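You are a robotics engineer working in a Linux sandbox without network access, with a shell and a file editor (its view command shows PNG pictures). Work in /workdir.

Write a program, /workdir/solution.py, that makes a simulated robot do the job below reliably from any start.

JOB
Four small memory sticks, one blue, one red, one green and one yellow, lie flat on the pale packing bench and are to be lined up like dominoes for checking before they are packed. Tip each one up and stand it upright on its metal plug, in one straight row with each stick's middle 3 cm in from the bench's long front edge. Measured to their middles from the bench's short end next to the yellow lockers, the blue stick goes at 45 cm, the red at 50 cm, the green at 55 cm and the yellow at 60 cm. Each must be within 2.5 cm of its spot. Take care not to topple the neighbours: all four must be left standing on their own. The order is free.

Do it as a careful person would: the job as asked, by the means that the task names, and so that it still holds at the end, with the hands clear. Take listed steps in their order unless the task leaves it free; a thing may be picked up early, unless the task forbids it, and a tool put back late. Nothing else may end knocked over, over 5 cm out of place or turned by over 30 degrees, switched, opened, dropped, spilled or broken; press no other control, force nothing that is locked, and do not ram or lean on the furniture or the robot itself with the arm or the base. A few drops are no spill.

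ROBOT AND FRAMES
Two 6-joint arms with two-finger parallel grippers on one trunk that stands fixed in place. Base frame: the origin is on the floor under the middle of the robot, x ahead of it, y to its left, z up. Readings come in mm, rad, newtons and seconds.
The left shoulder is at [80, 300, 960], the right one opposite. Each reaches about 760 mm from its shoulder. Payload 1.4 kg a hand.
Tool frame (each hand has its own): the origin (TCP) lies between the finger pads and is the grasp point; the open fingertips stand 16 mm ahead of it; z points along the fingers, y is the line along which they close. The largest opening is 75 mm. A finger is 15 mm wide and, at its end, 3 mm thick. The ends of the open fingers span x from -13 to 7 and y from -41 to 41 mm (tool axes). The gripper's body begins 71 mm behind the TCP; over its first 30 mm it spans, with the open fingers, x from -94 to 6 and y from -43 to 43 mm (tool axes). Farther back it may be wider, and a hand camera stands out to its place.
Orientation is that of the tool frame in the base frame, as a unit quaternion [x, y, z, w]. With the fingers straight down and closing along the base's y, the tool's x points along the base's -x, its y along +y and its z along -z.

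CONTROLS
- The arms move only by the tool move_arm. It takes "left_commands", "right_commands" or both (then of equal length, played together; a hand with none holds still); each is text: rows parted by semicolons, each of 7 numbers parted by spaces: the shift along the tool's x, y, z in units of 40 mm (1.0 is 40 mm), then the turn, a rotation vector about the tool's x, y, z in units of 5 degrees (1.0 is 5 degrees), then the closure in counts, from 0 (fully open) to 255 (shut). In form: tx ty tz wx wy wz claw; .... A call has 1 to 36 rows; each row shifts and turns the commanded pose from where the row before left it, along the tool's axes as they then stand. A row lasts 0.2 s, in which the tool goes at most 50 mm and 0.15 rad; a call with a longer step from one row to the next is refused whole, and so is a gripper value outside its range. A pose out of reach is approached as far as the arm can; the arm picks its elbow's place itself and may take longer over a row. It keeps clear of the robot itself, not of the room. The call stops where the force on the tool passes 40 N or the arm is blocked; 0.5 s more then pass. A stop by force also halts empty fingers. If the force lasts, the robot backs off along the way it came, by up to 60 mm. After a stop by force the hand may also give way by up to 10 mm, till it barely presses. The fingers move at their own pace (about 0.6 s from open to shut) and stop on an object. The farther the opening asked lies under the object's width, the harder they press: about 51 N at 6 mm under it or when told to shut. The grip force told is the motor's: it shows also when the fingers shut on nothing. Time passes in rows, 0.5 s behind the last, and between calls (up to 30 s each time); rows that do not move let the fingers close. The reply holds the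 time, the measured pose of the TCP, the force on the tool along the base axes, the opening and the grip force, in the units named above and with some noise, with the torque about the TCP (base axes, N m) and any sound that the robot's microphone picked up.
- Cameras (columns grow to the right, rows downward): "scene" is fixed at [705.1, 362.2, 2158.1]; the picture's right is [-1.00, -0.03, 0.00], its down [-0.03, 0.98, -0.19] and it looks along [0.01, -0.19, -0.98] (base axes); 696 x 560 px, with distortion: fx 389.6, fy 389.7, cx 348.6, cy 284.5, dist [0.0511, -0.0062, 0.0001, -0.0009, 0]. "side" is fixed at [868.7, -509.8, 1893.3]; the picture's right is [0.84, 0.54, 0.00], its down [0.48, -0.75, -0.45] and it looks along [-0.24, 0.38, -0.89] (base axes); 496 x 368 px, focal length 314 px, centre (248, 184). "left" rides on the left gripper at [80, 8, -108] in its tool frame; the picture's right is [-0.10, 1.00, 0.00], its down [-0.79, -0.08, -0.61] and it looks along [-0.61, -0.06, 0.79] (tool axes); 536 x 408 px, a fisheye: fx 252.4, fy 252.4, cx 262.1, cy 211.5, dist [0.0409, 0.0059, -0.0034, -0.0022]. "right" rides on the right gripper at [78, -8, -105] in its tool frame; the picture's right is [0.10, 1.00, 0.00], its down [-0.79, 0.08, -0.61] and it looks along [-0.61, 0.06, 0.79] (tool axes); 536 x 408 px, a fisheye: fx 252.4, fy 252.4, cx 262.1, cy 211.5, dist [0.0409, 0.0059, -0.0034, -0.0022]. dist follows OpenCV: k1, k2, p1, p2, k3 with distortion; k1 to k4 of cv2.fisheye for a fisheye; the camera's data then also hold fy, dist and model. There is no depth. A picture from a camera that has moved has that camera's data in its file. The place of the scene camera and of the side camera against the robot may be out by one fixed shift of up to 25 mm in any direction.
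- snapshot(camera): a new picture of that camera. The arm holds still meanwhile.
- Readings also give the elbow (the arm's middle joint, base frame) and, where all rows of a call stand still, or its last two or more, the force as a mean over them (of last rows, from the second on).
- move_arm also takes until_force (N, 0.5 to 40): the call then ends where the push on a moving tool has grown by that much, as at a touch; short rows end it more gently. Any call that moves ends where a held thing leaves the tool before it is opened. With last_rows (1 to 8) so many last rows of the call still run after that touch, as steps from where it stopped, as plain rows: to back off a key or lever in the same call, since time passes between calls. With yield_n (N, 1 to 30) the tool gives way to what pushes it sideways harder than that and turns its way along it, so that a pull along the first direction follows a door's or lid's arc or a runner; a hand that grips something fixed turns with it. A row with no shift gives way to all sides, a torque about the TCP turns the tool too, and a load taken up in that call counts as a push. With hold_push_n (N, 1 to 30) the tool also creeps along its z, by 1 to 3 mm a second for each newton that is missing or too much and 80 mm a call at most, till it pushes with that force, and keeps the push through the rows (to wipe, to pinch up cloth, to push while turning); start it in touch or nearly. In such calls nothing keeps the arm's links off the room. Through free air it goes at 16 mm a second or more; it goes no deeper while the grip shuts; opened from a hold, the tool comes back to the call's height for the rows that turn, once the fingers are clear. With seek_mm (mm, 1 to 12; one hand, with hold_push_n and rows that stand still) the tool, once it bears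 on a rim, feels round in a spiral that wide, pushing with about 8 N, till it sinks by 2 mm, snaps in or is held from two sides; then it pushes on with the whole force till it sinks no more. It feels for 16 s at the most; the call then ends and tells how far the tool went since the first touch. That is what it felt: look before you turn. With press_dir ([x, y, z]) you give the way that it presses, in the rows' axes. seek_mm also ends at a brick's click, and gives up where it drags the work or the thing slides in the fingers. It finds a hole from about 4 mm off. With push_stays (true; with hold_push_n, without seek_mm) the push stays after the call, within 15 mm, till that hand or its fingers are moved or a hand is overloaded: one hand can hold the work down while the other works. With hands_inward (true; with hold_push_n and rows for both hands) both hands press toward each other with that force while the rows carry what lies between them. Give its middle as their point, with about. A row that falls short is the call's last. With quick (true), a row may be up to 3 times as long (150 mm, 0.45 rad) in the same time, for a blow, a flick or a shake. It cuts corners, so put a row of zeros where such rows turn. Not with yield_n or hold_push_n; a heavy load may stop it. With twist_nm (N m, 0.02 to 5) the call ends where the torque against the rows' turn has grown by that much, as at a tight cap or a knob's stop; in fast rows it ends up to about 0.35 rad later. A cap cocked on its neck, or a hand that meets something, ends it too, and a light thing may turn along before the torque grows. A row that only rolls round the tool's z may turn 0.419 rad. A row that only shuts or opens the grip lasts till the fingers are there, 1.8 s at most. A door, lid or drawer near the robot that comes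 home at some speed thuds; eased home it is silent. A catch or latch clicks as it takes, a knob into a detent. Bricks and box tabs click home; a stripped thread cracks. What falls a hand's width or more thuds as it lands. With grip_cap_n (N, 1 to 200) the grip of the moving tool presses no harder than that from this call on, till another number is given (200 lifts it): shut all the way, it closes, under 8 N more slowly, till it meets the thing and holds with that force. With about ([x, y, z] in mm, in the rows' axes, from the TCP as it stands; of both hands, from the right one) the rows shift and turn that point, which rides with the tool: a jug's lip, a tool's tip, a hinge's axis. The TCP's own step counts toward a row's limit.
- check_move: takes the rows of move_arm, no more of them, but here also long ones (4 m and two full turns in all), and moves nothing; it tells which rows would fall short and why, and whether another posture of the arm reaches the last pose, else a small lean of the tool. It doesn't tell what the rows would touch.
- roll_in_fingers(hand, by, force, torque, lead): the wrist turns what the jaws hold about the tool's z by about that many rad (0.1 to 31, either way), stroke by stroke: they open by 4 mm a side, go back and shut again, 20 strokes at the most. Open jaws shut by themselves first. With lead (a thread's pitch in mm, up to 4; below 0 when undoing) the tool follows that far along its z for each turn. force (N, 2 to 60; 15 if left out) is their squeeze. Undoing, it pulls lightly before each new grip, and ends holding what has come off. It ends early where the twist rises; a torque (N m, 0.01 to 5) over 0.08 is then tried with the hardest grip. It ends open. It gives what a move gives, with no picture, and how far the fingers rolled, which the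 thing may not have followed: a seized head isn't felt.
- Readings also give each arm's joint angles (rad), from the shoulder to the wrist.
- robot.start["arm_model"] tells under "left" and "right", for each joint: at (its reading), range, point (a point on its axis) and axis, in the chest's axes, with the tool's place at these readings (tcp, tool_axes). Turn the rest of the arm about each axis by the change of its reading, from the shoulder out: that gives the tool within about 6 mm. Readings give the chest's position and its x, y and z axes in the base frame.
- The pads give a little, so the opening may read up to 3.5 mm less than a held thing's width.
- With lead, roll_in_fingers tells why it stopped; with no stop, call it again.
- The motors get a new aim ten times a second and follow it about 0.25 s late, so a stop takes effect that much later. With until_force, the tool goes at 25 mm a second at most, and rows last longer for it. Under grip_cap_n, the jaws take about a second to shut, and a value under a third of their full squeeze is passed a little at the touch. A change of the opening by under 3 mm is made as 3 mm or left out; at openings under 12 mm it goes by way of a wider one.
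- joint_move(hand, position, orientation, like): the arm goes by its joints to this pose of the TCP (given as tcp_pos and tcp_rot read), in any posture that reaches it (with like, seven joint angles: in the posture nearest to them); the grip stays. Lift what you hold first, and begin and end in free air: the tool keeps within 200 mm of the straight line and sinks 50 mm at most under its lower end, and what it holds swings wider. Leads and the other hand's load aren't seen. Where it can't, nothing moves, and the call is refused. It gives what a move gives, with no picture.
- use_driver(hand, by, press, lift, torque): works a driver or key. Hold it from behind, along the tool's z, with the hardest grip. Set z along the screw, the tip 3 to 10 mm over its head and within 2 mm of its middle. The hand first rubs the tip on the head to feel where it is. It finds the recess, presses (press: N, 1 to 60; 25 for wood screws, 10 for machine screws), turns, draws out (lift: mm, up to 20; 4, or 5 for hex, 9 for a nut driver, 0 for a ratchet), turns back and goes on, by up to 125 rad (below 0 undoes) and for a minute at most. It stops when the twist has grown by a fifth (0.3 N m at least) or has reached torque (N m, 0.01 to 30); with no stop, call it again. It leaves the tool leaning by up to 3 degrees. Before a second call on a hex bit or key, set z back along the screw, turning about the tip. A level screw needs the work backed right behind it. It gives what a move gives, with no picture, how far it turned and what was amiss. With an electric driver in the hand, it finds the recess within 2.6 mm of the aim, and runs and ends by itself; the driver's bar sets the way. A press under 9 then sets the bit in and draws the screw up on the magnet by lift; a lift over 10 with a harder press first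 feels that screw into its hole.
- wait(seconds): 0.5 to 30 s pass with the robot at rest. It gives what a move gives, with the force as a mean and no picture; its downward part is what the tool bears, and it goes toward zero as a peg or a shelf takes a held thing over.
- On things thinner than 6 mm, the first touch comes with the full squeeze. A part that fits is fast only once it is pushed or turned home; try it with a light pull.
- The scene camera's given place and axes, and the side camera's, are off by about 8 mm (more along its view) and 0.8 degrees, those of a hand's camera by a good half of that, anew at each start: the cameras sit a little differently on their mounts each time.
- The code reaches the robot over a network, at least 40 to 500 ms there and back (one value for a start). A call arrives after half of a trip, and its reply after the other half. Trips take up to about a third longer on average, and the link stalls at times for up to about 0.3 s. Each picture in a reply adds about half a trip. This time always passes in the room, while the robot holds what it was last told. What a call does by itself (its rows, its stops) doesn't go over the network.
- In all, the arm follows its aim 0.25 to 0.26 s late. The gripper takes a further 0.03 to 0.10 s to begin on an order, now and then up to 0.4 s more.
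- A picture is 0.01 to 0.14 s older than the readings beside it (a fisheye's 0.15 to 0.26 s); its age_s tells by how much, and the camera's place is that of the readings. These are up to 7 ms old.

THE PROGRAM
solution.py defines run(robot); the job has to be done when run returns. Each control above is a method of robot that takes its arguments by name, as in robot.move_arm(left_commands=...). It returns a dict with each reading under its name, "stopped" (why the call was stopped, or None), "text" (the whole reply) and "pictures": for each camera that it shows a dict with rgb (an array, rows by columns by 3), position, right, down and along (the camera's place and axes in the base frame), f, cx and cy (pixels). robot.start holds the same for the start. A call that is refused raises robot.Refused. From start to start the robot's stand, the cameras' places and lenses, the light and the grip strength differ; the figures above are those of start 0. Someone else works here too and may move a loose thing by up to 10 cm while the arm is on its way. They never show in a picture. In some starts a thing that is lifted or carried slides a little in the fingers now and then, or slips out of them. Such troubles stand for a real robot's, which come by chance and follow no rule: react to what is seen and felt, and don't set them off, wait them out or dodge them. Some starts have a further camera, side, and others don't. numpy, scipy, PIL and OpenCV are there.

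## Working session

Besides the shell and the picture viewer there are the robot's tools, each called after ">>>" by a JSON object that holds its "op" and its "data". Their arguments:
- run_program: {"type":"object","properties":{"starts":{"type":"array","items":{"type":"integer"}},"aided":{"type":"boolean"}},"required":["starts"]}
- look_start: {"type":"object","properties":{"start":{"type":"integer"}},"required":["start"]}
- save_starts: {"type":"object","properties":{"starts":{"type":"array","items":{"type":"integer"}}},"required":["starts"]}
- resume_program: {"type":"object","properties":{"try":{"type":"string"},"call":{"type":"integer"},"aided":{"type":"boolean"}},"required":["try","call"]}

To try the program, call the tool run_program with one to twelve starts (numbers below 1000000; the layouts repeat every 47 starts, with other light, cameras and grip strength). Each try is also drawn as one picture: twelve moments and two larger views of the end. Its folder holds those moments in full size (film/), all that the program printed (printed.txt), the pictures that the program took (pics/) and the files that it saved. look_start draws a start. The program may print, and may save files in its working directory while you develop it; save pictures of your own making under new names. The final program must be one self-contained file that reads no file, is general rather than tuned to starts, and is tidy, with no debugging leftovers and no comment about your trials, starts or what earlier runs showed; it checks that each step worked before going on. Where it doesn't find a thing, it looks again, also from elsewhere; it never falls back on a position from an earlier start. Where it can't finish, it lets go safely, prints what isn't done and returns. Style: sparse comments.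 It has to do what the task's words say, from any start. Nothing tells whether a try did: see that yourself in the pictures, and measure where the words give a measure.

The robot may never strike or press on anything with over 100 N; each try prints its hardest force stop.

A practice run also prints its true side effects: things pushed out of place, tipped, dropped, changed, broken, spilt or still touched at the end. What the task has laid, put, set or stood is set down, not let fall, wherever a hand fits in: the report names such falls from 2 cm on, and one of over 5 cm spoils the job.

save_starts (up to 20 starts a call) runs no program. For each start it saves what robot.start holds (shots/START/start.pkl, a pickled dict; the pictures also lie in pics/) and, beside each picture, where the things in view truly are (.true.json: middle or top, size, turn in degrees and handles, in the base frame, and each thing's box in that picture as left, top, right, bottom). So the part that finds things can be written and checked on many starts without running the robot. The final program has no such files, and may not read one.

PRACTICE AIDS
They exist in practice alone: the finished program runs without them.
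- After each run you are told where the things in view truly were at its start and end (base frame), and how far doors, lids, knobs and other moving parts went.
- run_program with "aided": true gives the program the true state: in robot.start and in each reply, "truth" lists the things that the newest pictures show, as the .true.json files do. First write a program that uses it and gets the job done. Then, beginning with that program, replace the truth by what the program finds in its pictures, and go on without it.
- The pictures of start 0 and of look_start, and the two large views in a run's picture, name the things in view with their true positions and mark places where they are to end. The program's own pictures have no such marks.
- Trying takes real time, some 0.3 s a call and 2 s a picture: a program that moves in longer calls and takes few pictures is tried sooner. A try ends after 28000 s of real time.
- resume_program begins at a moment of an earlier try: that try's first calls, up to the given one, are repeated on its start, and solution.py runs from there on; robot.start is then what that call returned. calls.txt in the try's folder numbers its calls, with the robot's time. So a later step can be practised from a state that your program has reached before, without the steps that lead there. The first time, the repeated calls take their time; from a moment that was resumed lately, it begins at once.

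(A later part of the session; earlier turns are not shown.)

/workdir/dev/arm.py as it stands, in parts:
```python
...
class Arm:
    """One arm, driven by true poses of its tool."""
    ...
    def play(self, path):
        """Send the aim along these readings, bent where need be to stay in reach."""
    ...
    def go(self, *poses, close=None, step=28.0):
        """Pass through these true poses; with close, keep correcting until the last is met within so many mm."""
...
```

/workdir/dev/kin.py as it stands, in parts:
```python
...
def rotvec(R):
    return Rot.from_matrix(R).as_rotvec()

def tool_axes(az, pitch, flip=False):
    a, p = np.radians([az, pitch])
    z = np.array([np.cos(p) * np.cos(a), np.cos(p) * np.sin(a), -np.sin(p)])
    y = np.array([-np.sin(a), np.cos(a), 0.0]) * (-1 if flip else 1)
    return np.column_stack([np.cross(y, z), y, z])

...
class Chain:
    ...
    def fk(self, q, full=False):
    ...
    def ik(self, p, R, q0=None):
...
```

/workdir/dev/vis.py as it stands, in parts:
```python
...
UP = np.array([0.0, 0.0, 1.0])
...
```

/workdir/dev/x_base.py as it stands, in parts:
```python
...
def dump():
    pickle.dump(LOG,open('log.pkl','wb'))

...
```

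```bash
cd /workdir/dev; cat job.py; cat dbg.py; cat lib.py; cat show.py; cat build.sh
```

```text
SPOTS = {"yellow": 600.0, "green": 550.0, "red": 500.0, "blue": 450.0}
INSET = 30.0
FOOT = BODY[0] / 2 + PLUG[0]
STICK_CORNERS = np.vstack([CORNERS * BODY, PLUG_CORNERS])
UPRIGHT = np.column_stack([-UP, [1, 0, 0], [0, -1, 0]])
SURVEY = "survey"


def hand_shape(opening):
    """Balls (x, y, z, radius in the tool frame) that stand for fingers, gripper, wrist and camera."""
    balls = [[x, side * (opening / 2 + out * (3 + back / 4)), 16 - back, 0]
             for back in (0, 7, 14, 22, 32, 44, 58, 72, 87) for x in np.linspace(7, -1 - back, 2 + back // 10)
             for side in (-1, 1) for out in (0, 1)]
    balls += [[x, y, z, 8] for x in np.linspace(-86, -2, 6) for y in (-35, -12, 12, 35) for z in (-79, -93)]
    balls += [[-44, 0, z, r] for z, r in ((-115, 38), (-140, 40), (-166, 50), (-200, 50))]
    balls += [[x, 0, -108, r] for x, r in ((20, 12), (40, 12), (60, 12), (80, 20))]
    return np.array(balls, float)


def edge_grip(pitch):
    """The tool in a lying stick's axes when it takes the stick by its narrow sides, from over the plug."""
    z = np.array([-np.cos(pitch), 0, -np.sin(pitch)])
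    R = np.column_stack([np.cross([0, -1, 0], z), [0, -1, 0], z])
    return np.array([13, 0, -3.5]) - R @ FINGERTIP, R


def face_grip(slant=np.radians(50)):
    """The tool in a stick's axes when it takes the stick by its broad faces, from the side of the tail."""
    z = np.array([np.cos(slant), np.sin(slant), 0])
    R = np.column_stack([np.cross([0, 0, -1], z), [0, 0, -1], z])
    return np.array([-1, 4, 0]) - R @ FINGERTIP, R


class Job:
    def __init__(self, robot):
        self.robot = robot
        self.left, self.right = Arm(robot, "left"), Arm(robot, "right")
        self.bench_known = False
        self.sticks = {}

    def look(self, arm, doubt=20):
        view = arm.snapshot()
        view.calibration = arm.calibration
        arm.calibration.use_room(view)
        if self.bench_known:
            before = view.pos  #D
            rims = [arm.calibration.use_rim(view, k, -doubt, doubt) for k in (0, 1)]
            note(f"  look {arm.name} rims", rims, "moved", view.pos - before)  #D
        keep(view)  #D
        return view

    def spot_lying(self, view, colours):
        """Note the sticks that lie on the bench in this view; they also tell the bench's height."""
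        found = {}
        for colour in colours:
            fits = lying_sticks(view, colour, 0 if self.bench_known else None, self.sticks.get(colour))
            fits = [fit for fit in fits if fit["centre"][1] < view.pos[1] + 350]
            if fits:
                fit = max(fits, key=lambda fit: fit["share"] - 5 * fit["badness"])
                found[colour] = fit["centre"] - view.pos, fit
        for offset, fit in found.values():
            view.calibration.use_camera_place(view, UP, BODY[2] / 2 - offset[2], 0.5 + 1.5 * np.sqrt(fit["cov"][2, 2]))
        for colour, (offset, fit) in found.items():
            self.sticks[colour] = view.pos + offset, fit["axes"]
            note(f"  {colour} lies", self.sticks[colour][0], "yaw %.1f share %.2f" % (np.degrees(np.arctan2(fit["axes"][1, 0], fit["axes"][0, 0])) % 360, fit["share"]))  #D
        return found

    def spot_near(self, view, colour, expected, shift, turn, reach=20, turns=(0,)):
        start = find_near(view, colour, *expected, reach, turns)
        fit = start and fit_stick(view, colour, *start, shift=np.full(3, shift), turn=turn, expect=expected)
        note(f"  {colour} near:", fit and (expected[1].T @ (fit["centre"] - expected[0]), np.degrees(rotvec(expected[1].T @ fit["axes"])), fit["count"], round(fit["share"], 2)))  #D
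        keep_fit(view, fit or dict(centre=expected[0], axes=expected[1]))  #D
        return (fit["centre"], fit["axes"]) if fit and fit["share"] > 0.5 and fit["count"] > 20 else None

    def clearance(self, pose, opening, ignore=None, held=None):
        """Least gap from a hand in this pose, and what it holds, to the bench and the sticks on it."""
        balls = hand_shape(opening)
        if held is not None:
            balls = np.vstack([balls, np.column_stack([held[0] + STICK_CORNERS @ held[1].T, np.zeros(len(STICK_CORNERS))])])
        at = pose[0] + balls[:, :3] @ pose[1].T
        outside = [at * [-1, -1, 1]]
        outside += [np.abs((at - centre) @ axes - [PLUG[0] / 2, 0, 0]) - (BODY + [PLUG[0], 0, 0]) / 2
                    for colour, (centre, axes) in self.sticks.items() if colour != ignore]
        outside = np.array(outside)
        return (np.linalg.norm(np.maximum(outside, 0), axis=2) + np.minimum(outside.max(2), 0) - balls[:, 3]).min()

    def travel(self, arm, goal, close=None):
        """Go to the goal by the lowest way that keeps clear."""
        start, opening = arm.pose, max(arm.state.width, arm.opening)

        def gap(poses):
            return min(self.clearance(pose, opening, held=arm.held) for a, b in zip([start] + poses, poses) for pose in between(a, b, 15, 0.1))

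        needed = min(15, min(self.clearance(pose, opening, held=arm.held) for pose in (start, goal)) - 2)
        ways = [[goal], [(start[0], goal[1]), goal], [(goal[0], start[1]), goal]]
        ways += [[raised(start, lift), raised(goal, lift), goal] for lift in (15, 35, 70, 120)]
        way = next((way for way in ways if gap(way) >= needed), None)
        note(f"  travel {arm.name} way", [way is w for w in ways].index(True) if way else None, "needed %.0f" % needed)  #D
        if way is None:
            raise Trouble(f"the {arm.name} hand has no clear way")
        arm.go(*way, close=close)

    def over(self, x, y, z, heading, pitch):
        return np.array([x, y, z], float), tool_axes(heading, pitch)

    def survey(self):
        """Find the bench and the sticks, and learn how each arm's readings are off."""
        for arm in (self.right, self.left):
            p, R = arm.pose
            arm.go((p + 100 * UP, R), (p * [1, 1, 0] + 1070 * UP, tool_axes(0, 60)))
        arm, p = self.right, self.right.state.p
        for y in (p[1] + 60, p[1] + 200, p[1] - 80):
            arm.go((np.array([p[0] + 30, y, p[2]]) + arm.calibration.x[12:], tool_axes(0, 55)))
            view = self.look(arm)
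            arm.calibration.use_fingertips(view)
            if len(self.spot_lying(view, SPOTS)) >= 2:
                nearest = np.min([centre for centre, _ in self.sticks.values()], 0)
                if all([arm.calibration.use_rim(view, k, nearest[k] - 250, nearest[k] - 15) for k in (0, 1)]):
                    break
        else:
            raise Trouble("the bench's corner and the sticks were not found")
        self.bench_known = True
        self.spot_lying(view, SPOTS)
        self.travel(arm, self.over(30, 170, 95, 10, 55))
        view = self.look(arm)
        arm.calibration.use_fingertips(view)
        self.spot_lying(view, SPOTS)
        self.travel(arm, self.over(-20, 60, 110, 0, 55))
        arm = self.left
        arm.calibration.start_from(self.right.calibration)
        for place, doubt in (((0, 560, 160, 0, 55), 70), ((30, 330, 130, -55, 45), 70), ((30, 520, 70, 0, 42), 30)):
            self.travel(arm, self.over(*place))
            view = self.look(arm, doubt)
            arm.calibration.use_fingertips(view)
            if place[1] < 400:
                self.spot_lying(view, SPOTS)
        self.park_left()

    def park_left(self):
        self.travel(self.left, self.over(-30, 450, 110, -35, 35))

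    def grasp_pose(self, colour):
        for pitch in (58, 54, 50, 46):
            pose = ride(self.sticks[colour], edge_grip(np.radians(pitch)))
            if self.right.reading_for(pose)[1] > 0.15:
                return pose
        raise Trouble(f"the {colour} stick is out of reach")

    def pick(self, colour):
        arm = self.right
        arm.opening = 42
        self.travel(arm, backed(self.grasp_pose(colour), 50))
        stages = [14, 0]
        for _ in range(12):
            before = self.sticks[colour]
            if not self.spot_lying(self.look(arm), [colour]):
                raise Trouble(f"the {colour} stick is no longer in view")
            if np.linalg.norm(self.sticks[colour][0] - before[0]) > (25 if len(stages) == 2 else 8) or angle_between(self.sticks[colour][1], before[1]) > 0.2:
                arm.go(raised(arm.pose, 30))
                self.travel(arm, backed(self.grasp_pose(colour), 50))
                stages = [14, 0]
            elif stages:
                arm.go(raised(self.grasp_pose(colour), stages.pop(0)), close=1.5, step=10)
            else:
                break
        else:
            raise Trouble(f"the {colour} stick would not stay put")
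        note("  grasp off", within(arm.pose, self.grasp_pose(colour))[0])  #D
        held = within(arm.pose, self.sticks[colour])
        width = arm.grip(0)
        note("  width", width)  #D
        if abs(width - BODY[1] + 1.5) > 3.5:
            raise Trouble(f"the grip on the {colour} stick failed")
        del self.sticks[colour]
        arm.colour, arm.held = colour, (held[0] * [1, 0, 1], held[1])
        arm.go(raised(arm.pose, 25), step=10)

    def check_hold(self, arm):
        """See how the stick sits in the hand now."""
        view = self.look(arm)
        turn = (0.03, 0.06, 0.06) if arm is self.right else (0.01, 0.05, 0.03)
        seen = arm.state.width > 4 and self.spot_near(view, arm.colour, ride(arm.pose, arm.held), 8, turn, reach=12)
        if not seen:
            raise Trouble(f"the {arm.colour} stick has left the {arm.name} hand")
        arm.held = within(arm.pose, seen)
        note(f"  held {arm.name}", within(seen, arm.pose)[0], "width", arm.state.width)  #D
        return view

    def meeting_pose(self):
        """A low pose for the stick in which both hands reach it with room to spare."""
        def ease(stick):
            giver, taker = holder(stick, self.right.held), ride(stick, face_grip())
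            gap = min(self.clearance(giver, 40, held=self.right.held), self.clearance(taker, 31), self.clearance(backed(taker, 45), 31))
            if gap < 8:
                return gap - 100
            return min(gap, 50 * min(self.right.reading_for(giver)[1], self.left.reading_for(taker)[1]))

        choices = [(np.array([60.0, y, 40]), flat_axes(np.pi + np.radians(heading)) @ rot([0, np.radians(dip), 0]) @ rot([np.radians(roll), 0, 0]))
                   for y, heading, dip, roll in itertools.product((280, 320), (45, 55, 65), (20, 28), (-8, -18))]
        best = max(choices, key=ease)
        note("  meeting", best[0], best[1][:, 0], "ease %.1f" % ease(best))  #D
        if ease(best) < 0:
            raise Trouble("the hands cannot meet")
        return best

    def hand_over(self):
        giver, taker, colour = self.right, self.left, self.right.colour
        self.travel(giver, holder(self.meeting_pose(), giver.held), close=3)
        self.look(giver)
        stick = ride(giver.pose, giver.held)
        taker.opening = 31
        self.travel(taker, backed(ride(stick, face_grip()), 50))
        for back in (22, 0, None):
            stick = self.spot_near(self.look(taker), colour, stick, 5, (0.01, 0.08, 0.01))
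            if not stick:
                raise Trouble(f"the left hand does not see the {colour} stick")
            if back is not None:
                taker.go(backed(ride(stick, face_grip()), back), close=1.5, step=10)
        note("  grasp off", within(taker.pose, ride(stick, face_grip()))[0])  #D
        self.look(giver)  #D
        held = within(taker.pose, stick)
        width = taker.grip(0)
        note("  width", width)  #D
        if abs(width - BODY[2] + 1.5) > 3:
            raise Trouble(f"the left hand's grip on the {colour} stick failed")
        taker.colour, taker.held = colour, (held[0] * [1, 0, 1], held[1])
        giver.grip(42)
        giver.colour = giver.held = None
        giver.go(backed(giver.pose, 55), step=12)
        self.check_hold(taker)
        self.spot_near(self.look(giver), colour, ride(taker.pose, taker.held), 8, (0.02, 0.02, 0.2))  #D

    def set_down(self):
        arm, colour = self.left, self.left.colour

        def standing(height):
            return holder((np.array([INSET, SPOTS[colour], FOOT + height]), UPRIGHT), arm.held)

        self.travel(self.right, self.over(40, 200, 70, 60, 50))
        self.travel(arm, standing(18))
        self.travel(self.right, self.over(60, SPOTS[colour] - 190, 70, 75, 35) if SPOTS[colour] < 520 else self.over(60, 340, 70, 75, 35))
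        for height in (12, 8):
            self.check_hold(arm)
            arm.go(standing(height), close=1.5, step=8)
        self.check_hold(arm)
        stick = ride(arm.pose, arm.held)
        note("  tilt", np.degrees(rotvec(stick[1] @ UPRIGHT.T)), "at", stick[0] - FOOT * UP)  #D
        self.spot_near(self.look(self.right), colour, stick, 8, (0.02, 0.02, 0.2))  #D
        heights = []
        for k in range(22):
            arm.nudge(-1.2 * UP)
            heights.append(arm.state.p[2])
            note("   down", ride(arm.pose, arm.held)[0] - FOOT * UP, arm.state.p - arm.aim[0], arm.state.force)  #D
            if k % 3 == 2: self.look(arm)  #D
            if len(heights) > 5 and heights[-5] - heights[-1] < 1.2 or ride(arm.pose, arm.held)[0][2] - FOOT < -7:
                break
        self.check_hold(arm)
        stick = ride(arm.pose, arm.held)
        note("  tilt", np.degrees(rotvec(stick[1] @ UPRIGHT.T)), "at", stick[0] - FOOT * UP)  #D
        before = arm.state.p  #D
        arm.grip(34)
        note("  sprang", arm.state.p - before)  #D
        arm.colour = arm.held = None
        self.sticks[colour] = stick
        self.spot_near(self.look(arm), colour, stick, 8, (0.05, 0.1, 0.02))  #D
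        arm.go(backed(arm.pose, 60), step=10)
        seen = self.spot_near(self.look(arm), colour, (stick[0], UPRIGHT), 8, (0.1, 0.02, 0.02))
        if not seen:
            raise Trouble(f"the {colour} stick did not stay standing")
        self.sticks[colour] = seen
        note("  stands", seen[0] - FOOT * UP)  #D
        self.travel(self.right, self.over(20, 200, 90, 20, 55))
        self.park_left()

    def run(self):
        self.survey()
        for colour in SPOTS:
            note("==", colour)  #D
            self.pick(colour)
            self.hand_over()
            self.set_down()


def run(robot):
    Job(robot).run()


import pickle, traceback, copy
np.set_printoptions(precision=1, suppress=True, linewidth=200)
CALLS, VIEWS, FITS = [], [], []
OUT = open('notes.txt', 'w', buffering=1)
def note(*a):
    print(len(CALLS), *a, file=OUT)
def keep(view):
    view.call = len(CALLS)
    VIEWS.append(dict(call=len(CALLS), state=dict(vars(view.state)), mount=view.mount, pos=view.pos, axes=view.axes, x=view.calibration.x.copy()))
def keep_fit(view, fit):
    FITS.append(dict(call=view.call, pos=view.pos, cam=view.axes, centre=fit["centre"], axes=fit["axes"]))
class Spy:
    def __init__(self, robot):
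        self.robot, self.start, self.Refused = robot, robot.start, robot.Refused
    def __getattr__(self, name):
        def call(**kw):
            r = getattr(self.robot, name)(**kw)
            CALLS.append((name, kw, {k: ({c: {a: b for a, b in p.items() if a != "rgb"} for c, p in v.items()} if k == "pictures" else v) for k, v in r.items()}))
            if r.get("stopped"): print(len(CALLS), "STOPPED", r["stopped"]); note("STOPPED", r["stopped"])
            for line in r["text"].split("\n"):
                if any(w in line for w in ("sound", "heard", "thud", "left the", "slip")): print(len(CALLS), "TEXT", line); note("TEXT", line)
            return r
        return call
JOB = []
_init = Job.__init__
def _new(self, robot):
    JOB.append(self); _init(self, robot)
Job.__init__ = _new
_run = run
def run(robot):
    try:
        _run(Spy(robot))
    except Exception:
        print(traceback.format_exc()[-420:]); note(traceback.format_exc())
    for a in (JOB[0].right, JOB[0].left):
        c = a.calibration
        note("calib", np.degrees(c.x[:6]), c.x[6:9], c.x[12:], "res", np.percentile(np.abs(np.r_[0, c.values - c.slopes @ c.x]), [50, 80, 95, 100]))
    pickle.dump(dict(calls=CALLS, views=VIEWS, fits=FITS, start={k: v for k, v in robot.start.items() if k != "pictures"}), open("log.pkl", "wb"))
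import pickle,json,glob,os,sys
for f in ('kin.py','vis.py','est.py','arm.py','job.py'): exec(open('/workdir/dev/'+f).read())
from mont import mont
np.set_printoptions(precision=2,suppress=True,linewidth=170)
def loadpic(f):
    d=json.load(open(f[:-4]+'.json')); d['rgb']=cv2.imread(f)[...,::-1].copy(); return d
def draw_edges(v,E):
    im=v.rgb.copy()
    for e in E:
        if e.get('fits'):
            p=e['px'].round().astype(int); im[p[:,1],p[:,0]]=[(255,0,0),(0,200,0),(0,0,255)][e['axis']]
    return im
def draw_fit(v,f,zoom=5,half=45):
    c=v.project(f['centre']).round().astype(int); x0,y0=c-half
    pad=cv2.copyMakeBorder(v.rgb,200,200,200,200,cv2.BORDER_CONSTANT)
    im=cv2.resize(pad[y0+200:y0+200+2*half,x0+200:x0+200+2*half],None,fx=zoom,fy=zoom,interpolation=cv2.INTER_CUBIC)
    P,O,W=outline(v,f['centre'],f['axes'])
    for p in v.project(f['centre']+P@f['axes'].T):
        cv2.circle(im,tuple((((p-[x0,y0])+.5)*zoom).astype(int)),1,(255,0,255),-1)
    q=((v.project(f['centre']+PLUG_CORNERS@f['axes'].T)-[x0,y0]+.5)*zoom).astype(int)
    for i in range(8):
        for j in (i|1,i|2,i|4): cv2.line(im,tuple(q[i]),tuple(q[j]),(0,255,255),1)
    return im
def note(*a): print(*a)
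def keep(v): pass
def keep_fit(v,f): pass
def load_run(name):
    d=glob.glob(f'/workdir/runs/{name}*')[0]; L=pickle.load(open(d+'/log.pkl','rb'))
    files=[f for f in sorted(glob.glob(d+'/pics/*.png'),key=lambda f:int(os.path.basename(f).split('_')[0])) if not os.path.basename(f).startswith('000')]
    snaps=[i+1 for i,c in enumerate(L['calls']) if c[0]=='snapshot']; L['file']=dict(zip(snaps,files)); L['dir']=d
    L['V']={v['call']:v for v in L['views']}
    T={t['name']:t for t in L['start'].get('truth',[])}
    if 'packing bench top' in T: b=T['packing bench top']['top']; L['C0']=np.array([b[0]-300,b[1]-600,910.])
    return L
def view_of(L,call):
    v=View(loadpic(L['file'][call])); w=L['V'].get(call)
    if w: v.state=SimpleNamespace(**w['state']); v.mount=w['mount']; v.pos=w['pos']; v.axes=w['axes']; v.x=w['x']
    return v
def truth_at(L,call,name):
    return [t for t in L['calls'][call-1][2].get('truth',[]) if name in t['name']]
from lib import *
L=load_run(sys.argv[1]); ims=[]; mode=sys.argv[2]
for c in map(int,sys.argv[3:]):
    v=view_of(L,c)
    if mode=='full': ims.append(v.rgb)
    elif mode=='crop': ims.append(cv2.resize(v.rgb[60:290,140:400],None,fx=1.5,fy=1.5,interpolation=cv2.INTER_CUBIC))
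    else:
        for f in L['fits']:
            if f['call']==c: v.pos,v.axes=f['pos'],f['cam']; ims.append(draw_fit(v,f,3,60))
mont(ims,3 if mode=='full' else 4,'../m1.png')
cd /workdir/dev; cat kin.py vis.py est.py arm.py job.py dbg.py > ../solution.py; python -m pyflakes ../solution.py 2>/dev/null; python -c "import ast;ast.parse(open('../solution.py').read())"
```

```bash
cd /workdir; ls runs; ls runs/008*; cat runs/008*/notes.txt | cut -c1-200; cat dev/t13.py; cat dev/t11.py
```

```text
004_start0
005_start1
005_start2
005_start6
006_start0
007_start0
008_start0
calls.txt
film
film.png
log.pkl
notes.txt
pics
printed.txt
solution.py
1    right go [ 397.7 -298.5 1068.1] miss [ 1.1  1.1 -1.9] [0.1 0.8 0.3] tries 0
2    left go [ 398.2  301.3 1068.7] miss [ 0.5  0.1 -1.3] [0.2 0.8 0.1] tries 0
3    right go [ 425.5 -240.  1067.1] miss [-2.2 -1.5 -1. ] [0.3 0.4 0.1] tries 0
5   yellow lies [ 540.7 -149.3    6.8] yaw 199.2 share 1.00
5   green lies [ 544.8 -197.7    4. ] yaw 200.0 share 1.00
5   red lies [ 544.5 -247.7    4.4] yaw 199.9 share 1.00
5   blue lies [ 546.1 -298.     3.1] yaw 199.8 share 1.00
5   yellow lies [ 56.5 250.9   6.8] yaw 199.2 share 1.00
5   green lies [ 60.5 202.5   4. ] yaw 200.0 share 1.00
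5   red lies [ 60.3 152.5   4.4] yaw 199.9 share 1.00
5   blue lies [ 61.8 102.2   3.1] yaw 199.8 share 1.00
5   travel right way 0 needed 15
6    right go [ 25.7 170.6  94.7] miss [-4.3  0.6 -0.2] [-0.2  0.3 -0.1] tries 0
7   look right rims [True, True] moved [-1.  -0.1 -0.7]
7   yellow lies [ 57.1 249.6   6.1] yaw 200.0 share 1.00
7   green lies [ 59.2 201.2   5. ] yaw 199.9 share 1.00
7   red lies [ 60.2 151.5   4.2] yaw 199.8 share 1.00
7   blue lies [ 60.6 101.6   3.7] yaw 199.9 share 1.00
7   travel right way 0 needed 15
8    right go [-16.1  61.2 107.7] miss [ 3.9  1.2 -2.3] [ 0.1 -0.1 -0.2] tries 0
8   travel left way 0 needed 15
9    left go [ -1.1 561.6 162.7] miss [-1.1  1.6  2.7] [-0.3 -0.1  0. ] tries 0
11   look left rims [True, False] moved [7.9 0.3 4.2]
11   travel left way 0 needed 15
12    left go [ 30.8 331.1 134.9] miss [0.7 1.1 4.9] [-0.5 -0.4  0.3] tries 0
13   look left rims [True, True] moved [ 11.8  -2.1 -14. ]
13   yellow lies [ 61.  258.4   6.3] yaw 199.6 share 0.89
13   green lies [ 64.2 201.7   2.3] yaw 201.2 share 0.90
13   red lies [ 62.2 155.4   4.8] yaw 200.6 share 1.00
13   blue lies [65.7 91.9 -0.6] yaw 200.6 share 1.00
13   travel left way 0 needed 15
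14    left go [ 29.7 517.7  64.8] miss [-0.2 -2.3 -5.3] [ 0.5  1.  -0.6] tries 0
15   look left rims [True, False] moved [0.1 0.  0.1]
15   travel left way 0 needed 15
16    left go [-28.5 450.6 104.1] miss [ 1.6  0.6 -5.9] [0.4 0.8 0.8] tries 0
16 == yellow
16   travel right way 0 needed 15
17    right go [ 17.5 241.8  62.8] miss [-2.9 -2.1  0.9] [ 0.2 -0.  -0.1] tries 0
18   look right rims [True, True] moved [-0.1 -0.6  0.4]
18   yellow lies [ 61.9 254.4   3.3] yaw 199.7 share 1.00
20    right go [ 46.1 248.6  30.5] miss [-0.2 -0.2  0.1] [ 0.1  0.2 -0.1] tries 1
21   look right rims [True, True] moved [-0.3  0.2 -0.3]
21   yellow lies [ 61.4 253.    4.3] yaw 200.3 share 0.94
23    right go [ 46.9 248.1  17.9] miss [1.1 0.9 0.5] [ 0.1 -0.5  0.2] tries 2
24   look right rims [True, True] moved [-0.1  0.  -0.1]
24   yellow lies [ 62.6 253.6   3.8] yaw 199.9 share 0.96
24   grasp off [ 0.4 -0.6  1.1]
25   width 17.1
26    right go [ 46.3 248.4  37.6] miss [-0.6  0.2 -5.6] [-0.4  0.8  0. ] tries 0
26   meeting [ 60. 280.  40.] [-0.5 -0.8 -0.3] ease 22.6
26   travel right way 0 needed 15
27    right go [ 50.9 261.2  48.9] miss [-1.2  0.5  1.9] [-0.3 -0.1 -0.2] tries 0
28   look right rims [True, False] moved [ 1.4 -0.4 -0.4]
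28   travel left way 0 needed 15
29    left go [ 49.1 337.3  72.7] miss [-1.5  1.4  2.8] [ 0.4 -0.4  0.1] tries 0
30   look left rims [True, True] moved [-2.   0.8 -0. ]
30   yellow near: (array([ 1.9, -2.8, -0.8]), array([-0.5, -0.7,  0. ]), 40, np.float64(0.75))
36    left go [ 56.3 313.6  53.9] miss [ 0.9  1.1 -3.1] [0.1 0.2 0.2] tries 4
37    moving [ 0.4 -0.4 -0.5]
39   look left rims [True, True] moved [ 0.1  0.5 -0.2]
39   yellow near: (array([3.3, 7.3, 1.8]), array([ 0.1,  0.2, -0.1]), 55, np.float64(0.89))
45    left go [ 63.8 288.3  37.7] miss [-2.6  1.2 -8.4] [0.7 1.1 0.2] tries 4
46   look left rims [True, True] moved [ 0.4  0.5 -0. ]
46   yellow near: (array([ 1.3, -2.6,  0.1]), array([ 1. , -0.7,  0.1]), 55, np.float64(0.73))
46   grasp off [ 0.7 -8.3 -2.5]
47    moving [ 0.8 -0.5 -1.2]
49   look right rims [True, False] moved [ 0.9 -0.2 -0.2]
50   width 8.1
52    right go [ 39.6 216.7  67.1] miss [  0.3   0.5 -10.3] [-0.3  1.3 -0.1] tries 0
53   look left rims [True, True] moved [ 0.1  0.2 -0. ]
53   yellow near: (array([ -3.4, -13.7,  -0.3]), array([ 0. ,  0.7, -0.2]), 60, np.float64(0.78))
53   held left [-11.3  11.4   0.4] width 8.1
54   look right rims [True, False] moved [ 0.5 -0.   0.1]
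54   yellow near: None
54   travel right way 0 needed 15
55    right go [ 41.9 200.4  65.2] miss [ 1.9  0.4 -4.7] [ 0.4  1.1 -0. ] tries 0
55   travel left way 0 needed 15
56    left go [ 41.6 597.6  55.3] miss [ 0.3 -2.  -6.3] [-0.1  0.9 -0. ] tries 0
56   travel right way 0 needed 15
57    right go [ 58.8 336.5  72.2] miss [-1.2 -3.5  2.2] [-0.4 -0.3 -0.3] tries 0
58   look left rims [True, False] moved [0.5 0.2 0.6]
58   yellow near: (array([ 3.2, 13.6,  0.4]), array([ 0. ,  0.2, -0.2]), 55, np.float64(0.95))
58   held left [-14.5  -2.3  -0. ] width 8.1
61    left go [ 27.3 599.2  59.2] miss [-0.5 -0.8  0.6] [ 0.3 -0.   0. ] tries 3
62   look left rims [True, False] moved [0.2 0.3 0.5]
62   yellow near: (array([-0.1,  0.6, -0. ]), array([0. , 0. , 1.4]), 56, np.float64(0.97))
62   held left [-14.5  -2.5   0. ] width 8.1
68    left go [ 26.9 600.2  52.1] miss [-0.5  0.2 -2.5] [ 0.   0.4 -0.1] tries 5
69   look left rims [True, False] moved [0.  0.4 0.3]
69   yellow near: (array([ 0.1, -2.9,  0.4]), array([0.2, 0.1, 0.1]), 57, np.float64(0.95))
69   held left [-14.6   0.4  -0.4] width 8.1
69   tilt [ 0.   0.4 -0.3] at [ 26.3 600.5   5.8]
70   look right rims [True, False] moved [-0.3  0.1  0.1]
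70   yellow near: (array([-2.9, -1.6, -2.2]), array([-0. ,  0. , -0.5]), 27, np.float64(0.79))
71    down [ 26.3 600.4   5.8] [-0.7 -1.1 -4.5] [ 1.6 -0.8 -1. ]
72    down [ 26.3 600.1   5.8] [-0.7 -1.4 -3.4] [ 3.  -1.1  1.7]
73    down [ 27.1 600.8   5.9] [ 0.  -0.7 -2. ] [ 2.7 -1.2  1. ]
74   look left rims [True, False] moved [0.  0.2 0.1]
75    down [ 26.7 601.4   4.9] [-0.3 -0.6 -2. ] [ 2.9 -0.8  1.1]
76    down [ 26.  601.2   4.1] [-1.  -0.8 -1.7] [ 2.6 -1.2  0.7]
77    down [ 27.  600.8   4.3] [ 0.  -1.1 -0.2] [ 1.5 -1.7  1.1]
78   look left rims [True, False] moved [-0.   0.3  0.2]
79    down [ 26.3 601.    3.2] [-0.6 -1.4 -0.4] [ 2.1 -1.6  1.3]
80    down [ 27.4 601.2   3.6] [ 0.4 -1.1  1.2] [ 0.3 -1.4  1.6]
81    down [ 27.2 601.5   2.7] [ 0.2 -0.8  1.5] [ 1.5 -0.7  1.7]
82   look left rims [True, False] moved [-0.   0.3  0.1]
83    down [ 27.6 601.9   2.6] [ 0.6 -0.9  2.5] [ 2.8 -2.3  1.9]
84    down [ 27.5 601.8   1.6] [ 0.5 -1.   2.7] [0.5 0.3 1.4]
85    down [ 27.5 601.8   1.5] [ 0.5 -1.   3.8] [-0.5 -0.3  2.2]
86   look left rims [True, False] moved [ 0.2 -0.8 -0.2]
87    down [ 28.3 601.4   1.2] [ 1.  -0.7  4.9] [-0.1 -0.5  0.9]
88    down [ 28.2 601.1   0.2] [ 0.9 -1.   5.1] [ 0.1 -1.   1.7]
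89    down [ 28.3 601.1  -2.2] [ 1.1 -1.   3.9] [-2.3  0.1  1.3]
90   look left rims [True, False] moved [-0.2  0.9  0.3]
91    down [ 27.8 602.1  -2.4] [ 0.7 -0.9  4.6] [-0.1 -1.   2. ]
92    down [ 27.6 602.4  -3.3] [ 0.5 -0.6  4.8] [ 0.  -0.6  1.4]
93    down [ 29.1 602.1  -3.7] [ 1.9 -0.9  5.6] [ 0.3 -0.5  3.4]
94   look left rims [True, False] moved [-0.1  0.7  0.2]
95    down [ 29.5 602.2  -3.5] [ 2.5 -1.4  6.9] [-3.4  1.2  1.8]
96    down [ 30.1 602.1  -3.4] [ 3.  -1.5  8.2] [ 0.3 -0.1  2.5]
97   look left rims [True, False] moved [-0.1  0.7  0.2]
97   yellow near: (array([-0.2,  0.6,  0.2]), array([ 0.1, -0. ,  0.1]), 56, np.float64(0.95))
97   held left [-14.3  -0.1  -0.6] width 8.1
97   tilt [-0.8 -1.5 -0.5] at [ 30.6 602.6  -3. ]
98   sprang [-0.4 -0.4 -1. ]
99   look left rims [True, False] moved [-0.1  0.5  0.1]
99   yellow near: (array([-0.4, -0. ,  0. ]), array([0.5, 0.6, 0.2]), 98, np.float64(0.99))
100    left go [-12.6 601.5  78.8] miss [ 3.7 -1.1 -2.7] [ 0.1 -0.2 -0.3] tries 0
101   look left rims [True, False] moved [-0.   0.3 -0.1]
101   yellow near: (array([-0.2,  3.9,  0.2]), array([-1.5, -0.4,  0. ]), 73, np.float64(0.99))
101   stands [ 34.4 602.4  -2.7]
101   travel right way 0 needed 15
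102    right go [ 20.1 201.3  82.7] miss [-0.   1.2 -7.3] [0.1 0.7 0.4] tries 0
102   travel left way 0 needed 15
103    left go [-30.5 452.8 108.9] miss [-0.5  2.8 -1.1] [0.1 0.3 0.5] tries 0
103 == green
103   travel right way 0 needed 15
104    right go [ 23.3 186.2  63.5] miss [-0.8  0.2  5.6] [-0.  -0.7 -0.2] tries 0
105   look right rims [True, True] moved [-0.1  0.  -0. ]
105   green lies [ 64.5 202.4   1.2] yaw 199.9 share 1.00
107    right go [ 49.7 197.   28.3] miss [ 0.8  0.2 -0.1] [0.1 0.1 0.2] tries 1
108   look right rims [True, True] moved [-0.3 -0.3 -0.1]
108   green lies [ 64.  205.2   3.4] yaw 200.2 share 1.00
114    right go [ 50.  199.7  17.7] miss [1.5 0.3 1.1] [-0.1 -0.5  0. ] tries 5
115    moving [ 0.1 -0.7 -0.4]
117   look right rims [True, True] moved [-0.2 -0.1 -0.1]
117 Traceback (most recent call last):
  File "solution.py", line 986, in run
    _run(Spy(robot))
    ~~~~^^^^^^^^^^^^
  File "solution.py", line 952, in run
    Job(robot).run()
    ~~~~~~~~~~~~~~^^
  File "solution.py", line 946, in run
    self.pick(colour)
    ~~~~~~~~~^^^^^^^^
  File "solution.py", line 824, in pick
    raise Trouble(f"the {colour} stick is no longer in view")
<run_path>.Trouble: the green stick is no longer in view

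117 calib [-0.2 -0.3 -0.  -1.4 -0.2 -0.5] [  8.8  -2.3 -11.7] [-487.2  402.8 -909.9] res [0.4 0.8 1.4 3. ]
117 calib [-0.1  0.1  0.8  0.3 -2.7  0.2] [ 0.7 -3.6  7.5] [-473.3  420.4 -908.5] res [0.3 0.8 1.7 9.1]
from lib import *
def joint_log(L):
    s=L['start']; out={'left':[],'right':[]}; aim={}; ch={}; q={}
    for h in out:
        ch[h]=Chain(s,h); aim[h]=(np.array(s[h+'_tcp_pos'],float),Rot.from_quat(s[h+'_tcp_rot']).as_matrix()); q[h]=np.array(s[h+'_joint angles'])[J]
    for i,(n,kw,r) in enumerate(L['calls']):
        if n=='snapshot': continue
        for h in out:
            if h+'_commands' in kw:
                for row in kw[h+'_commands'].split(';'):
                    v=np.array(row.split(),float); aim[h]=(aim[h][0]+aim[h][1]@v[:3]*40,aim[h][1]@rot(np.radians(v[3:6]*5)))
            elif n!='wait': continue
            qr=ch[h].ik(np.array(r[h+'_tcp_pos']),Rot.from_quat(r[h+'_tcp_rot']).as_matrix(),np.array(r[h+'_joint angles'])[J])[0]
            out[h].append((i+1,n,ch[h].ik(*aim[h],qr)[0],qr,np.array(r[h+'_tcp_pos'])-aim[h][0]))
    return out
if __name__=='__main__':
    np.set_printoptions(precision=0,formatter={'float':lambda x:'%5.0f'%x})
    o=joint_log(load_run(sys.argv[1]))[sys.argv[2]]
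    for a,b in zip(o,o[1:]):
        if int(sys.argv[3])<=b[0]<=int(sys.argv[4]): print(b[0],b[1][0],'daim',(b[2]-a[2])*1e3,'dq',(b[3]-a[3])*1e3,'lag',(b[2]-b[3])*1e3,b[4])
from lib import *
exec(open('t10.py').read().split('def fit(')[0].replace('from lib import *',''))
def all_views():
    for n in ('006','007'):
        L=load_run(n)
        for c,f in L['file'].items(): yield n,c,View(loadpic(f)),L['C0'],('yellow',) if n=='006' and c>37 else ()
    for st in (6,2):
        L=pickle.load(open(f'../runs/005_start{st}/log.pkl','rb')); s=L[0][1]
        T={t['name']:t for t in s['truth']}; b=T['packing bench top']['top']; C0=np.array([b[0]-300,b[1]-600,910.])
        for i,(t,r) in enumerate(L):
            if t in('right','left'): yield st,i,View(r['pictures'][t]),C0,('green',) if st==2 and i>10 else ()
if __name__=='__main__':
  for n,c,v,C0,skip in all_views():
    t=true_cam(v,C0,skip)
    if not t: continue
    pos=t[0]-C0; o=[]
    for e in v.edges:
        way=v.axes@e['rays'].mean(0)
        if e['axis']==1 and e.get('fits') and way[2]<-.1:
            a=np.arctan2(way[0],-way[2]); d=-(np.cos(a)*pos[0]+np.sin(a)*pos[2])
            if abs(d)<8: o.append((round(-d,1),e['count']))
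    if np.linalg.norm(pos-[60,175,0])<260: print(n,c,pos.round(),'elev %.0f'%np.degrees(np.arctan2(pos[2],-pos[0])),' '.join(f'{a}x{b}' for a,b in sorted(o)))
```

```bash
cd /workdir/dev; python t13.py 008 left 0 120; python t13.py 008 right 0 120
```

```text
4 w daim [   -0     0    -0     0    -0     0] dq [   -0     2    -2     2    -2    -2] lag [   -2   -16    15   -15    -2     1] [    1    -0    -1]
9 m daim [  367   390  -432   -14   207   305] dq [  361   369  -420   -24   199   305] lag [    4     6     3    -6     5     1] [   -1     2     3]
10 w daim [   -0     0    -0     0    -0    -0] dq [    0     1    -2     1     0     0] lag [    4     5     4    -7     5     1] [   -1     1     3]
12 m daim [  273   481  -573  -103  -393  -547] dq [  275   476  -565  -115  -387  -542] lag [    2    10    -4     6    -1    -4] [    1     1     5]
14 m daim [ -134  -555  1110  -567   583   584] dq [ -129  -528  1094  -549   577   576] lag [   -3   -17    12   -12     5     5] [   -0    -2    -5]
16 m daim [   93  -214   190  -166  -379  -359] dq [   89  -216   198  -174  -364  -345] lag [    0   -15     4    -4   -10   -10] [    2     1    -6]
29 m daim [ -143   665  -553  -124  -676  1072] dq [ -142   636  -542  -120  -678  1054] lag [   -1    13    -7    -8    -7     8] [   -1     1     3]
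31 m daim [   35    74   -68   -30    35    46] dq [   29    75   -69   -36    23    51] lag [    5    13    -6    -1     5     3] [   -0     3     5]
32 m daim [    5    13    -7    -1     5     3] dq [    4    19   -15     7     2    -3] lag [    6     7     1   -10     8     9] [    0     3     3]
33 m daim [    1    -6     8    -9     3     6] dq [    2    -3     8   -18     7     8] lag [    4     3     2    -1     4     6] [    1     2     2]
34 m daim [   -2    -4     0     9    -4    -3] dq [   -0     0     2     4     0    -1] lag [    2    -1    -1     4    -1     5] [    1     1    -1]
35 m daim [   -2    -4    -2     5    -5    -2] dq [   -0    -0     1    -0    -0    -0] lag [    0    -5    -3     9    -5     3] [    1     0    -3]
36 m daim [   -1    -4    -3     5    -4    -1] dq [   -4     0     0     2    -3    -0] lag [    3    -9    -7    12    -6     2] [    2     1    -7]
38 w daim [    0     0    -0     0     0     0] dq [    3     1    -3     3    -5     0] lag [    0    -9    -4     9    -1     2] [    1    -0    -6]
40 m daim [   33   120  -160    25    34    16] dq [   30   101  -163    30    29    12] lag [    3    10    -1     4     3     6] [    1     2     6]
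41 m daim [    3    11    -3     4     3     6] dq [    2    12   -11     9     1     6] lag [    5     9     7    -1     6     6] [    2     2     8]
42 m daim [    2    -2     9    -5     3    -0] dq [    0     2    -2    -0    -1    -1] lag [    7     6    19    -6    10     6] [    3     2    11]
43 m daim [    1    -3    12    -5     4     1] dq [    3    -2    15   -26     5     6] lag [    5     4    16    16     8     1] [    5    -0    12]
44 m daim [   -2    -1    -3    21    -1    -5] dq [    0     2     7    21    -0    -2] lag [    3     0     6    16     7    -2] [    3    -0     5]
45 m daim [   -2    -5    -9    -1    -1    -3] dq [   -0    -3     7     5     4    -2] lag [    2    -1   -10    11     3    -3] [    0     1    -3]
48 w daim [    0    -0     0    -0     0     0] dq [   -0     0     0    -0    -0    -0] lag [    2    -2   -10    11     3    -3] [    0     1    -3]
50 m daim [   -0     0    -0     0    -0    -0] dq [    2    -2    -3   -16    -6     1] lag [    0     0    -7    27     9    -4] [    0    -1     2]
56 m daim [ -203  -736   773   107   900  -881] dq [ -200  -719   761   138   907  -879] lag [   -3   -16     4    -4     2    -6] [    0    -2    -6]
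59 m daim [   11   -65    77   -29    13     4] dq [    6   -68    79   -29     7    -0] lag [    3   -13     2    -3     9    -2] [    0    -0    -6]
60 m daim [    5     3    -2    -1     7     4] dq [    4     1    -1     1    12     3] lag [    4   -11     1    -5     3    -0] [   -0     2    -5]
61 m daim [    2     2    -1    -2    -5     2] dq [    6     2    -2     0     1     1] lag [   -0   -10     2    -8    -3     0] [   -1     1    -5]
63 m daim [   -5    19   -16    22   -11     6] dq [   -3    -0     0     5    -7     1] lag [   -2     9   -14    10    -7     5] [   -2     1    -0]
64 m daim [   -2    19   -17    18    -4     5] dq [    0    24   -27    25    -6     5] lag [   -4     4    -5     3    -5     5] [   -1    -1     0]
65 m daim [   -2    -5    10    -8     2     0] dq [   -3    -1     1    -2    -1     4] lag [   -3    -0     5    -3    -2     2] [    0    -1     1]
66 m daim [    1    -4     9    -5     3    -3] dq [   -0     0    11    -9    -2    -1] lag [   -2    -5     3     1     2    -0] [    1    -2    -1]
67 m daim [    1    -4    -1     3     4    -2] dq [    4    -0     1     5    14     1] lag [   -5    -9     1    -1    -7    -3] [   -0    -1    -3]
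68 m daim [   -3    -4    -2    -2    -9    -3] dq [   -4     0    -1     1   -12    -3] lag [   -4   -13     0    -3    -5    -3] [   -1    -1    -6]
71 m daim [    0     1     4    -5     0     0] dq [    0     0    -0     0     0     0] lag [   -4   -12     4    -8    -5    -3] [   -1    -1    -4]
72 m daim [    0     1     4    -5     0    -0] dq [    1    -1     2    -3     1     0] lag [   -5   -10     6    -9    -6    -4] [   -1    -1    -3]
73 m daim [   -0     1     4    -5    -0     0] dq [   -2     0     1    -4     0    -0] lag [   -3    -9     9   -10    -6    -3] [    0    -1    -2]
75 m daim [   -0     1     4    -5    -0    -0] dq [    0    -0     5    -5     0     0] lag [   -3    -8     7   -10    -6    -3] [   -0    -1    -2]
76 m daim [   -0     1     4    -5    -0     0] dq [    0    -2     6    -5    -2    -1] lag [   -3    -5     5   -10    -3    -2] [   -1    -1    -2]
77 m daim [    0     1     4    -5     0     0] dq [    0     2    -2    -2     2     1] lag [   -4    -6    11   -12    -5    -4] [    0    -1    -0]
79 m daim [   -0     1     4    -5     0    -0] dq [    1    -0     6    -5     1     1] lag [   -5    -4     8   -12    -6    -5] [   -1    -1    -0]
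80 m daim [   -0     1     4    -5    -0     0] dq [   -2     0     1    -5    -2    -2] lag [   -3    -4    11   -11    -4    -3] [    0    -1     1]
81 m daim [   -0     1     4    -5     0    -0] dq [   -0    -0     4    -3     0     2] lag [   -3    -2    11   -12    -4    -4] [    0    -1     2]
83 m daim [   -0     1     4    -5    -0     0] dq [   -1    -1     5    -9    -2    -3] lag [   -2     0     9    -8    -2    -2] [    1    -1     3]
84 m daim [    0     1     3    -5     0     0] dq [    0     1     3    -4     0     0] lag [   -2     1     9    -8    -3    -2] [    1    -1     3]
85 m daim [   -0     1     3    -5     0     0] dq [    0     0     0    -0     0     0] lag [   -2     2    12   -13    -3    -2] [    1    -1     4]
87 m daim [   -0     1     3    -5    -0     0] dq [   -1     1    -0    -2     0     1] lag [   -1     2    16   -16    -3    -3] [    1    -1     5]
88 m daim [    0     1     3    -5    -0     0] dq [    1     0     5    -6     2     2] lag [   -3     3    15   -14    -5    -5] [    1    -1     5]
89 m daim [    0     1     3    -5     0    -0] dq [   -1     4     4    -7    -2    -2] lag [   -2     0    14   -12    -3    -3] [    1    -1     4]
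91 m daim [   -0     1     3    -5    -0    -0] dq [    0    -1     3    -2     0     0] lag [   -2     2    14   -15    -4    -3] [    1    -1     5]
92 m daim [   -0     1     3    -5     0    -0] dq [   -1     1     3    -2     0     2] lag [   -2     3    15   -17    -4    -5] [    1    -1     5]
93 m daim [   -0     1     3    -5    -0     0] dq [   -0     2     4   -14    -0    -2] lag [   -1     3    14    -8    -3    -4] [    2    -1     6]
95 m daim [   -0     2     3    -5     0    -0] dq [    1     0     2    -7     2    -0] lag [   -3     4    15    -6    -5    -3] [    3    -1     7]
96 m daim [   -0     1     3    -5    -0    -0] dq [   -1    -1     3    -6    -1    -1] lag [   -2     6    16    -4    -4    -3] [    3    -1     8]
98 m daim [    0     0    -0     0     0     0] dq [    1     1     2    -1     0     1] lag [   -3     5    14    -4    -4    -4] [    3    -2     7]
100 m daim [   53  -198    37   155    41    39] dq [   48  -180    51   134    33    27] lag [    2   -14     0    18     4     8] [    4    -1    -3]
103 m daim [  236   109  -161   -81  -301  -287] dq [  234    92  -155   -59  -294  -274] lag [    4     4    -5    -4    -3    -5] [   -0     3    -1]
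116 w daim [   -0     0    -0    -0    -0    -0] dq [    1    -0    -1    -2     1    -0] lag [    3     4    -4    -3    -4    -5] [   -0     2    -0]
3 m daim [  196    57   -18  -117   112   161] dq [  186    38    -1  -123   102   158] lag [    7     4    -5    -5    11     4] [   -2    -2    -1]
4 w daim [   -0     0    -0     0     0    -0] dq [    1     1    -2     1     0     1] lag [    7     3    -4    -5    11     3] [   -2    -1    -1]
6 m daim [  -51   304   -93  -199  -124  -182] dq [  -40   295   -82  -202  -107  -174] lag [   -4    12   -15    -2    -6    -4] [   -4     1    -0]
8 m daim [ -262  -204   190    18   -50   -70] dq [ -263  -179   170     6   -54   -67] lag [   -4   -13     5     9    -3    -8] [    4     1    -2]
10 w daim [   -0    -0    -0     0    -0    -0] dq [   -1    -3     5    -2    -1    -1] lag [   -3   -10     0    11    -2    -7] [    3     1    -3]
17 m daim [  422   284  -194   -40    47    65] dq [  415   258  -176   -33    42    58] lag [    4    15   -18     4     3    -0] [   -3    -2     1]
19 m daim [   -7   117   -44   -73    -5    -8] dq [   -3   122   -56   -64    -2    -5] lag [   -0    10    -6    -5     0    -4] [   -2    -0     2]
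20 m daim [   -0    10    -6    -5     0    -4] dq [   -1    12   -10     1    -1    -1] lag [    0     8    -2   -10     1    -6] [   -3    -1     2]
22 m daim [   -5     2    49   -54    -9   -16] dq [   -3    -1    41   -57    -5   -16] lag [   -2    11     5    -7    -3    -6] [   -0     1     6]
23 m daim [   -2     3     7     3    -3    -0] dq [   -1     1    12    -7    -4    -2] lag [   -3    14     0     4    -2    -4] [    1     2     7]
25 m daim [    0     0    -0     0     0    -0] dq [   -2     0    -1     0    -3    -1] lag [   -2    14     1     3     1    -3] [    1     1     7]
26 m daim [    2   -23   -86    91    -1     3] dq [    2     4   -88   100     3    -1] lag [   -2   -14     4    -5    -3     1] [   -1     0    -6]
27 m daim [ -194   112   -60    10  -834  -542] dq [ -193    89   -49     3  -828  -537] lag [   -3    10    -7     2    -9    -4] [   -1     1     2]
38 w daim [    0     0    -0     0     0    -0] dq [   -0     1    -2     1    -0    -0] lag [   -3     9    -4     1    -8    -4] [   -1     1     2]
48 w daim [   -0    -0     0    -0     0     0] dq [   -1    -0     3    -1     8     3] lag [   -2     9    -7     2   -16    -7] [   -1    -1     1]
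51 m daim [    0     0    -0     0     0    -0] dq [    0     2     3     2   -10    -2] lag [   -2     7   -10     0    -6    -6] [   -2     0    -0]
52 m daim [  -91   -51   -57   213   -35  -127] dq [  -91   -25   -62   208   -34  -128] lag [   -3   -19    -5     6    -7    -5] [    0     1   -10]
55 m daim [   77   -80    50    -9   348  -110] dq [   72   -73    22    12   332  -113] lag [    2   -26    23   -14     9    -2] [    2     0    -5]
57 m daim [  198   147  -106  -230  -221    74] dq [  197   107   -72  -242  -206    69] lag [    4    14   -11    -2    -7     4] [   -1    -4     2]
102 m daim [  -82  -324   279    74   693   638] dq [  -77  -300   278    62   679   638] lag [   -1   -10   -11    10     6     4] [   -0     1    -7]
104 m daim [  -35    54    34   -31   -23   -52] dq [  -34    29    25   -21   -12   -45] lag [   -2    15    -2    -1    -4    -3] [   -1     0     6]
106 m daim [   17   113   -45   -71    21    33] dq [   12   117   -37   -69    12    26] lag [    3    11   -10    -2     4     5] [   -3    -1     1]
107 m daim [    3    11   -10    -2     4     5] dq [    3    15   -17     1     1     2] lag [    4     6    -4    -5     7     7] [   -2    -1     1]
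109 m daim [    6     3    43   -49     2     3] dq [    6     4    24   -41     3     5] lag [    3     6    15   -13     6     5] [    1    -1     7]
110 m daim [   -0    -0    19    -8    -1    -2] dq [    1    -3    22   -19     0    -1] lag [    2     9    12    -2     4     3] [    3     0     8]
111 m daim [   -1     3    -3    11    -1    -2] dq [    0    -0     0     0     0     0] lag [    0    12     8     8     2     1] [    5     1     9]
112 m daim [   -2     3    -3    10    -2    -2] dq [   -1    -0     1    -0    -0     1] lag [   -0    15     5    19     1    -2] [    6     2    10]
113 m daim [   -1     4    -4    11    -2    -3] dq [    1     1    -3     3     2     0] lag [   -2    17     3    26    -3    -5] [    7     2    11]
114 m daim [   -2     2    -1     7    -4    -3] dq [   -1     0    -1     1    -1    -4] lag [   -3    19     3    33    -6    -4] [    9     2    12]
116 w daim [    0     0    -0     0     0    -0] dq [   -0    -0     1    -1    -0    -0] lag [   -3    19     2    34    -6    -3] [    9     2    12]
```

```bash
cd /workdir/dev; cat > x3.py <<'EOF'
import pickle
def note(*a): pass
def run(robot):
    rng = np.random.default_rng(1)
    arms = [Arm(robot, "left"), Arm(robot, "right")]
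    log = []
    for arm, s in zip(arms, (1, -1)):
        p, R = arm.pose
        arm.go((p + 100 * UP, R), (p * [1, 1, 0] + 1070 * UP, tool_axes(0, 60)), (np.array([520, 200 * s, 1030.]), tool_axes(-20 * s, 45)))
    for arm in arms:
        q0 = arm.chain.ik(*arm.aim, arm.state.q)[0]
        qa = q0.copy()
        for k in range(160):
            mode = (k // 4) % 4
            if k % 4 == 0:
                goal = q0 + rng.uniform(-1, 1, 6) * [.03, .06, .06, .06, .04, .04]
            q = arm.chain.ik(arm.state.p, arm.state.R, arm.state.q)[0]
            e = goal - q
            drag = np.array([3, 12, 6, 5, 5, 4]) * 1e-3
            new = goal + drag * np.clip(e / 0.003, -1, 1)
            n = [2, 6, 2, 2][mode] if k % 4 == 0 else [1, 3, 1, 1][mode]
            qs = [qa + (new - qa) * s for s in (1 - np.cos(np.pi * np.arange(1, n + 1) / n)) / 2]
            if mode == 2:
                qs += [new] * 5
            if mode == 3 and k % 4:
                qs = [new + np.sign(e) * (np.abs(e) > 0.003) * 0.012, new]
            arm.play([arm.chain.fk(x) for x in qs])
            qa = new
            q2 = arm.chain.ik(arm.state.p, arm.state.R, arm.state.q)[0]
            log.append((arm.name, k, mode, goal, q, new, q2, arm.state.p - arm.chain.fk(goal)[0], np.degrees(rotvec(arm.state.R @ arm.chain.fk(goal)[1].T))))
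    pickle.dump(log, open("log.pkl", "wb"))
EOF
cat kin.py vis.py est.py arm.py x3.py > ../solution.py
```

```text
(no output)
```

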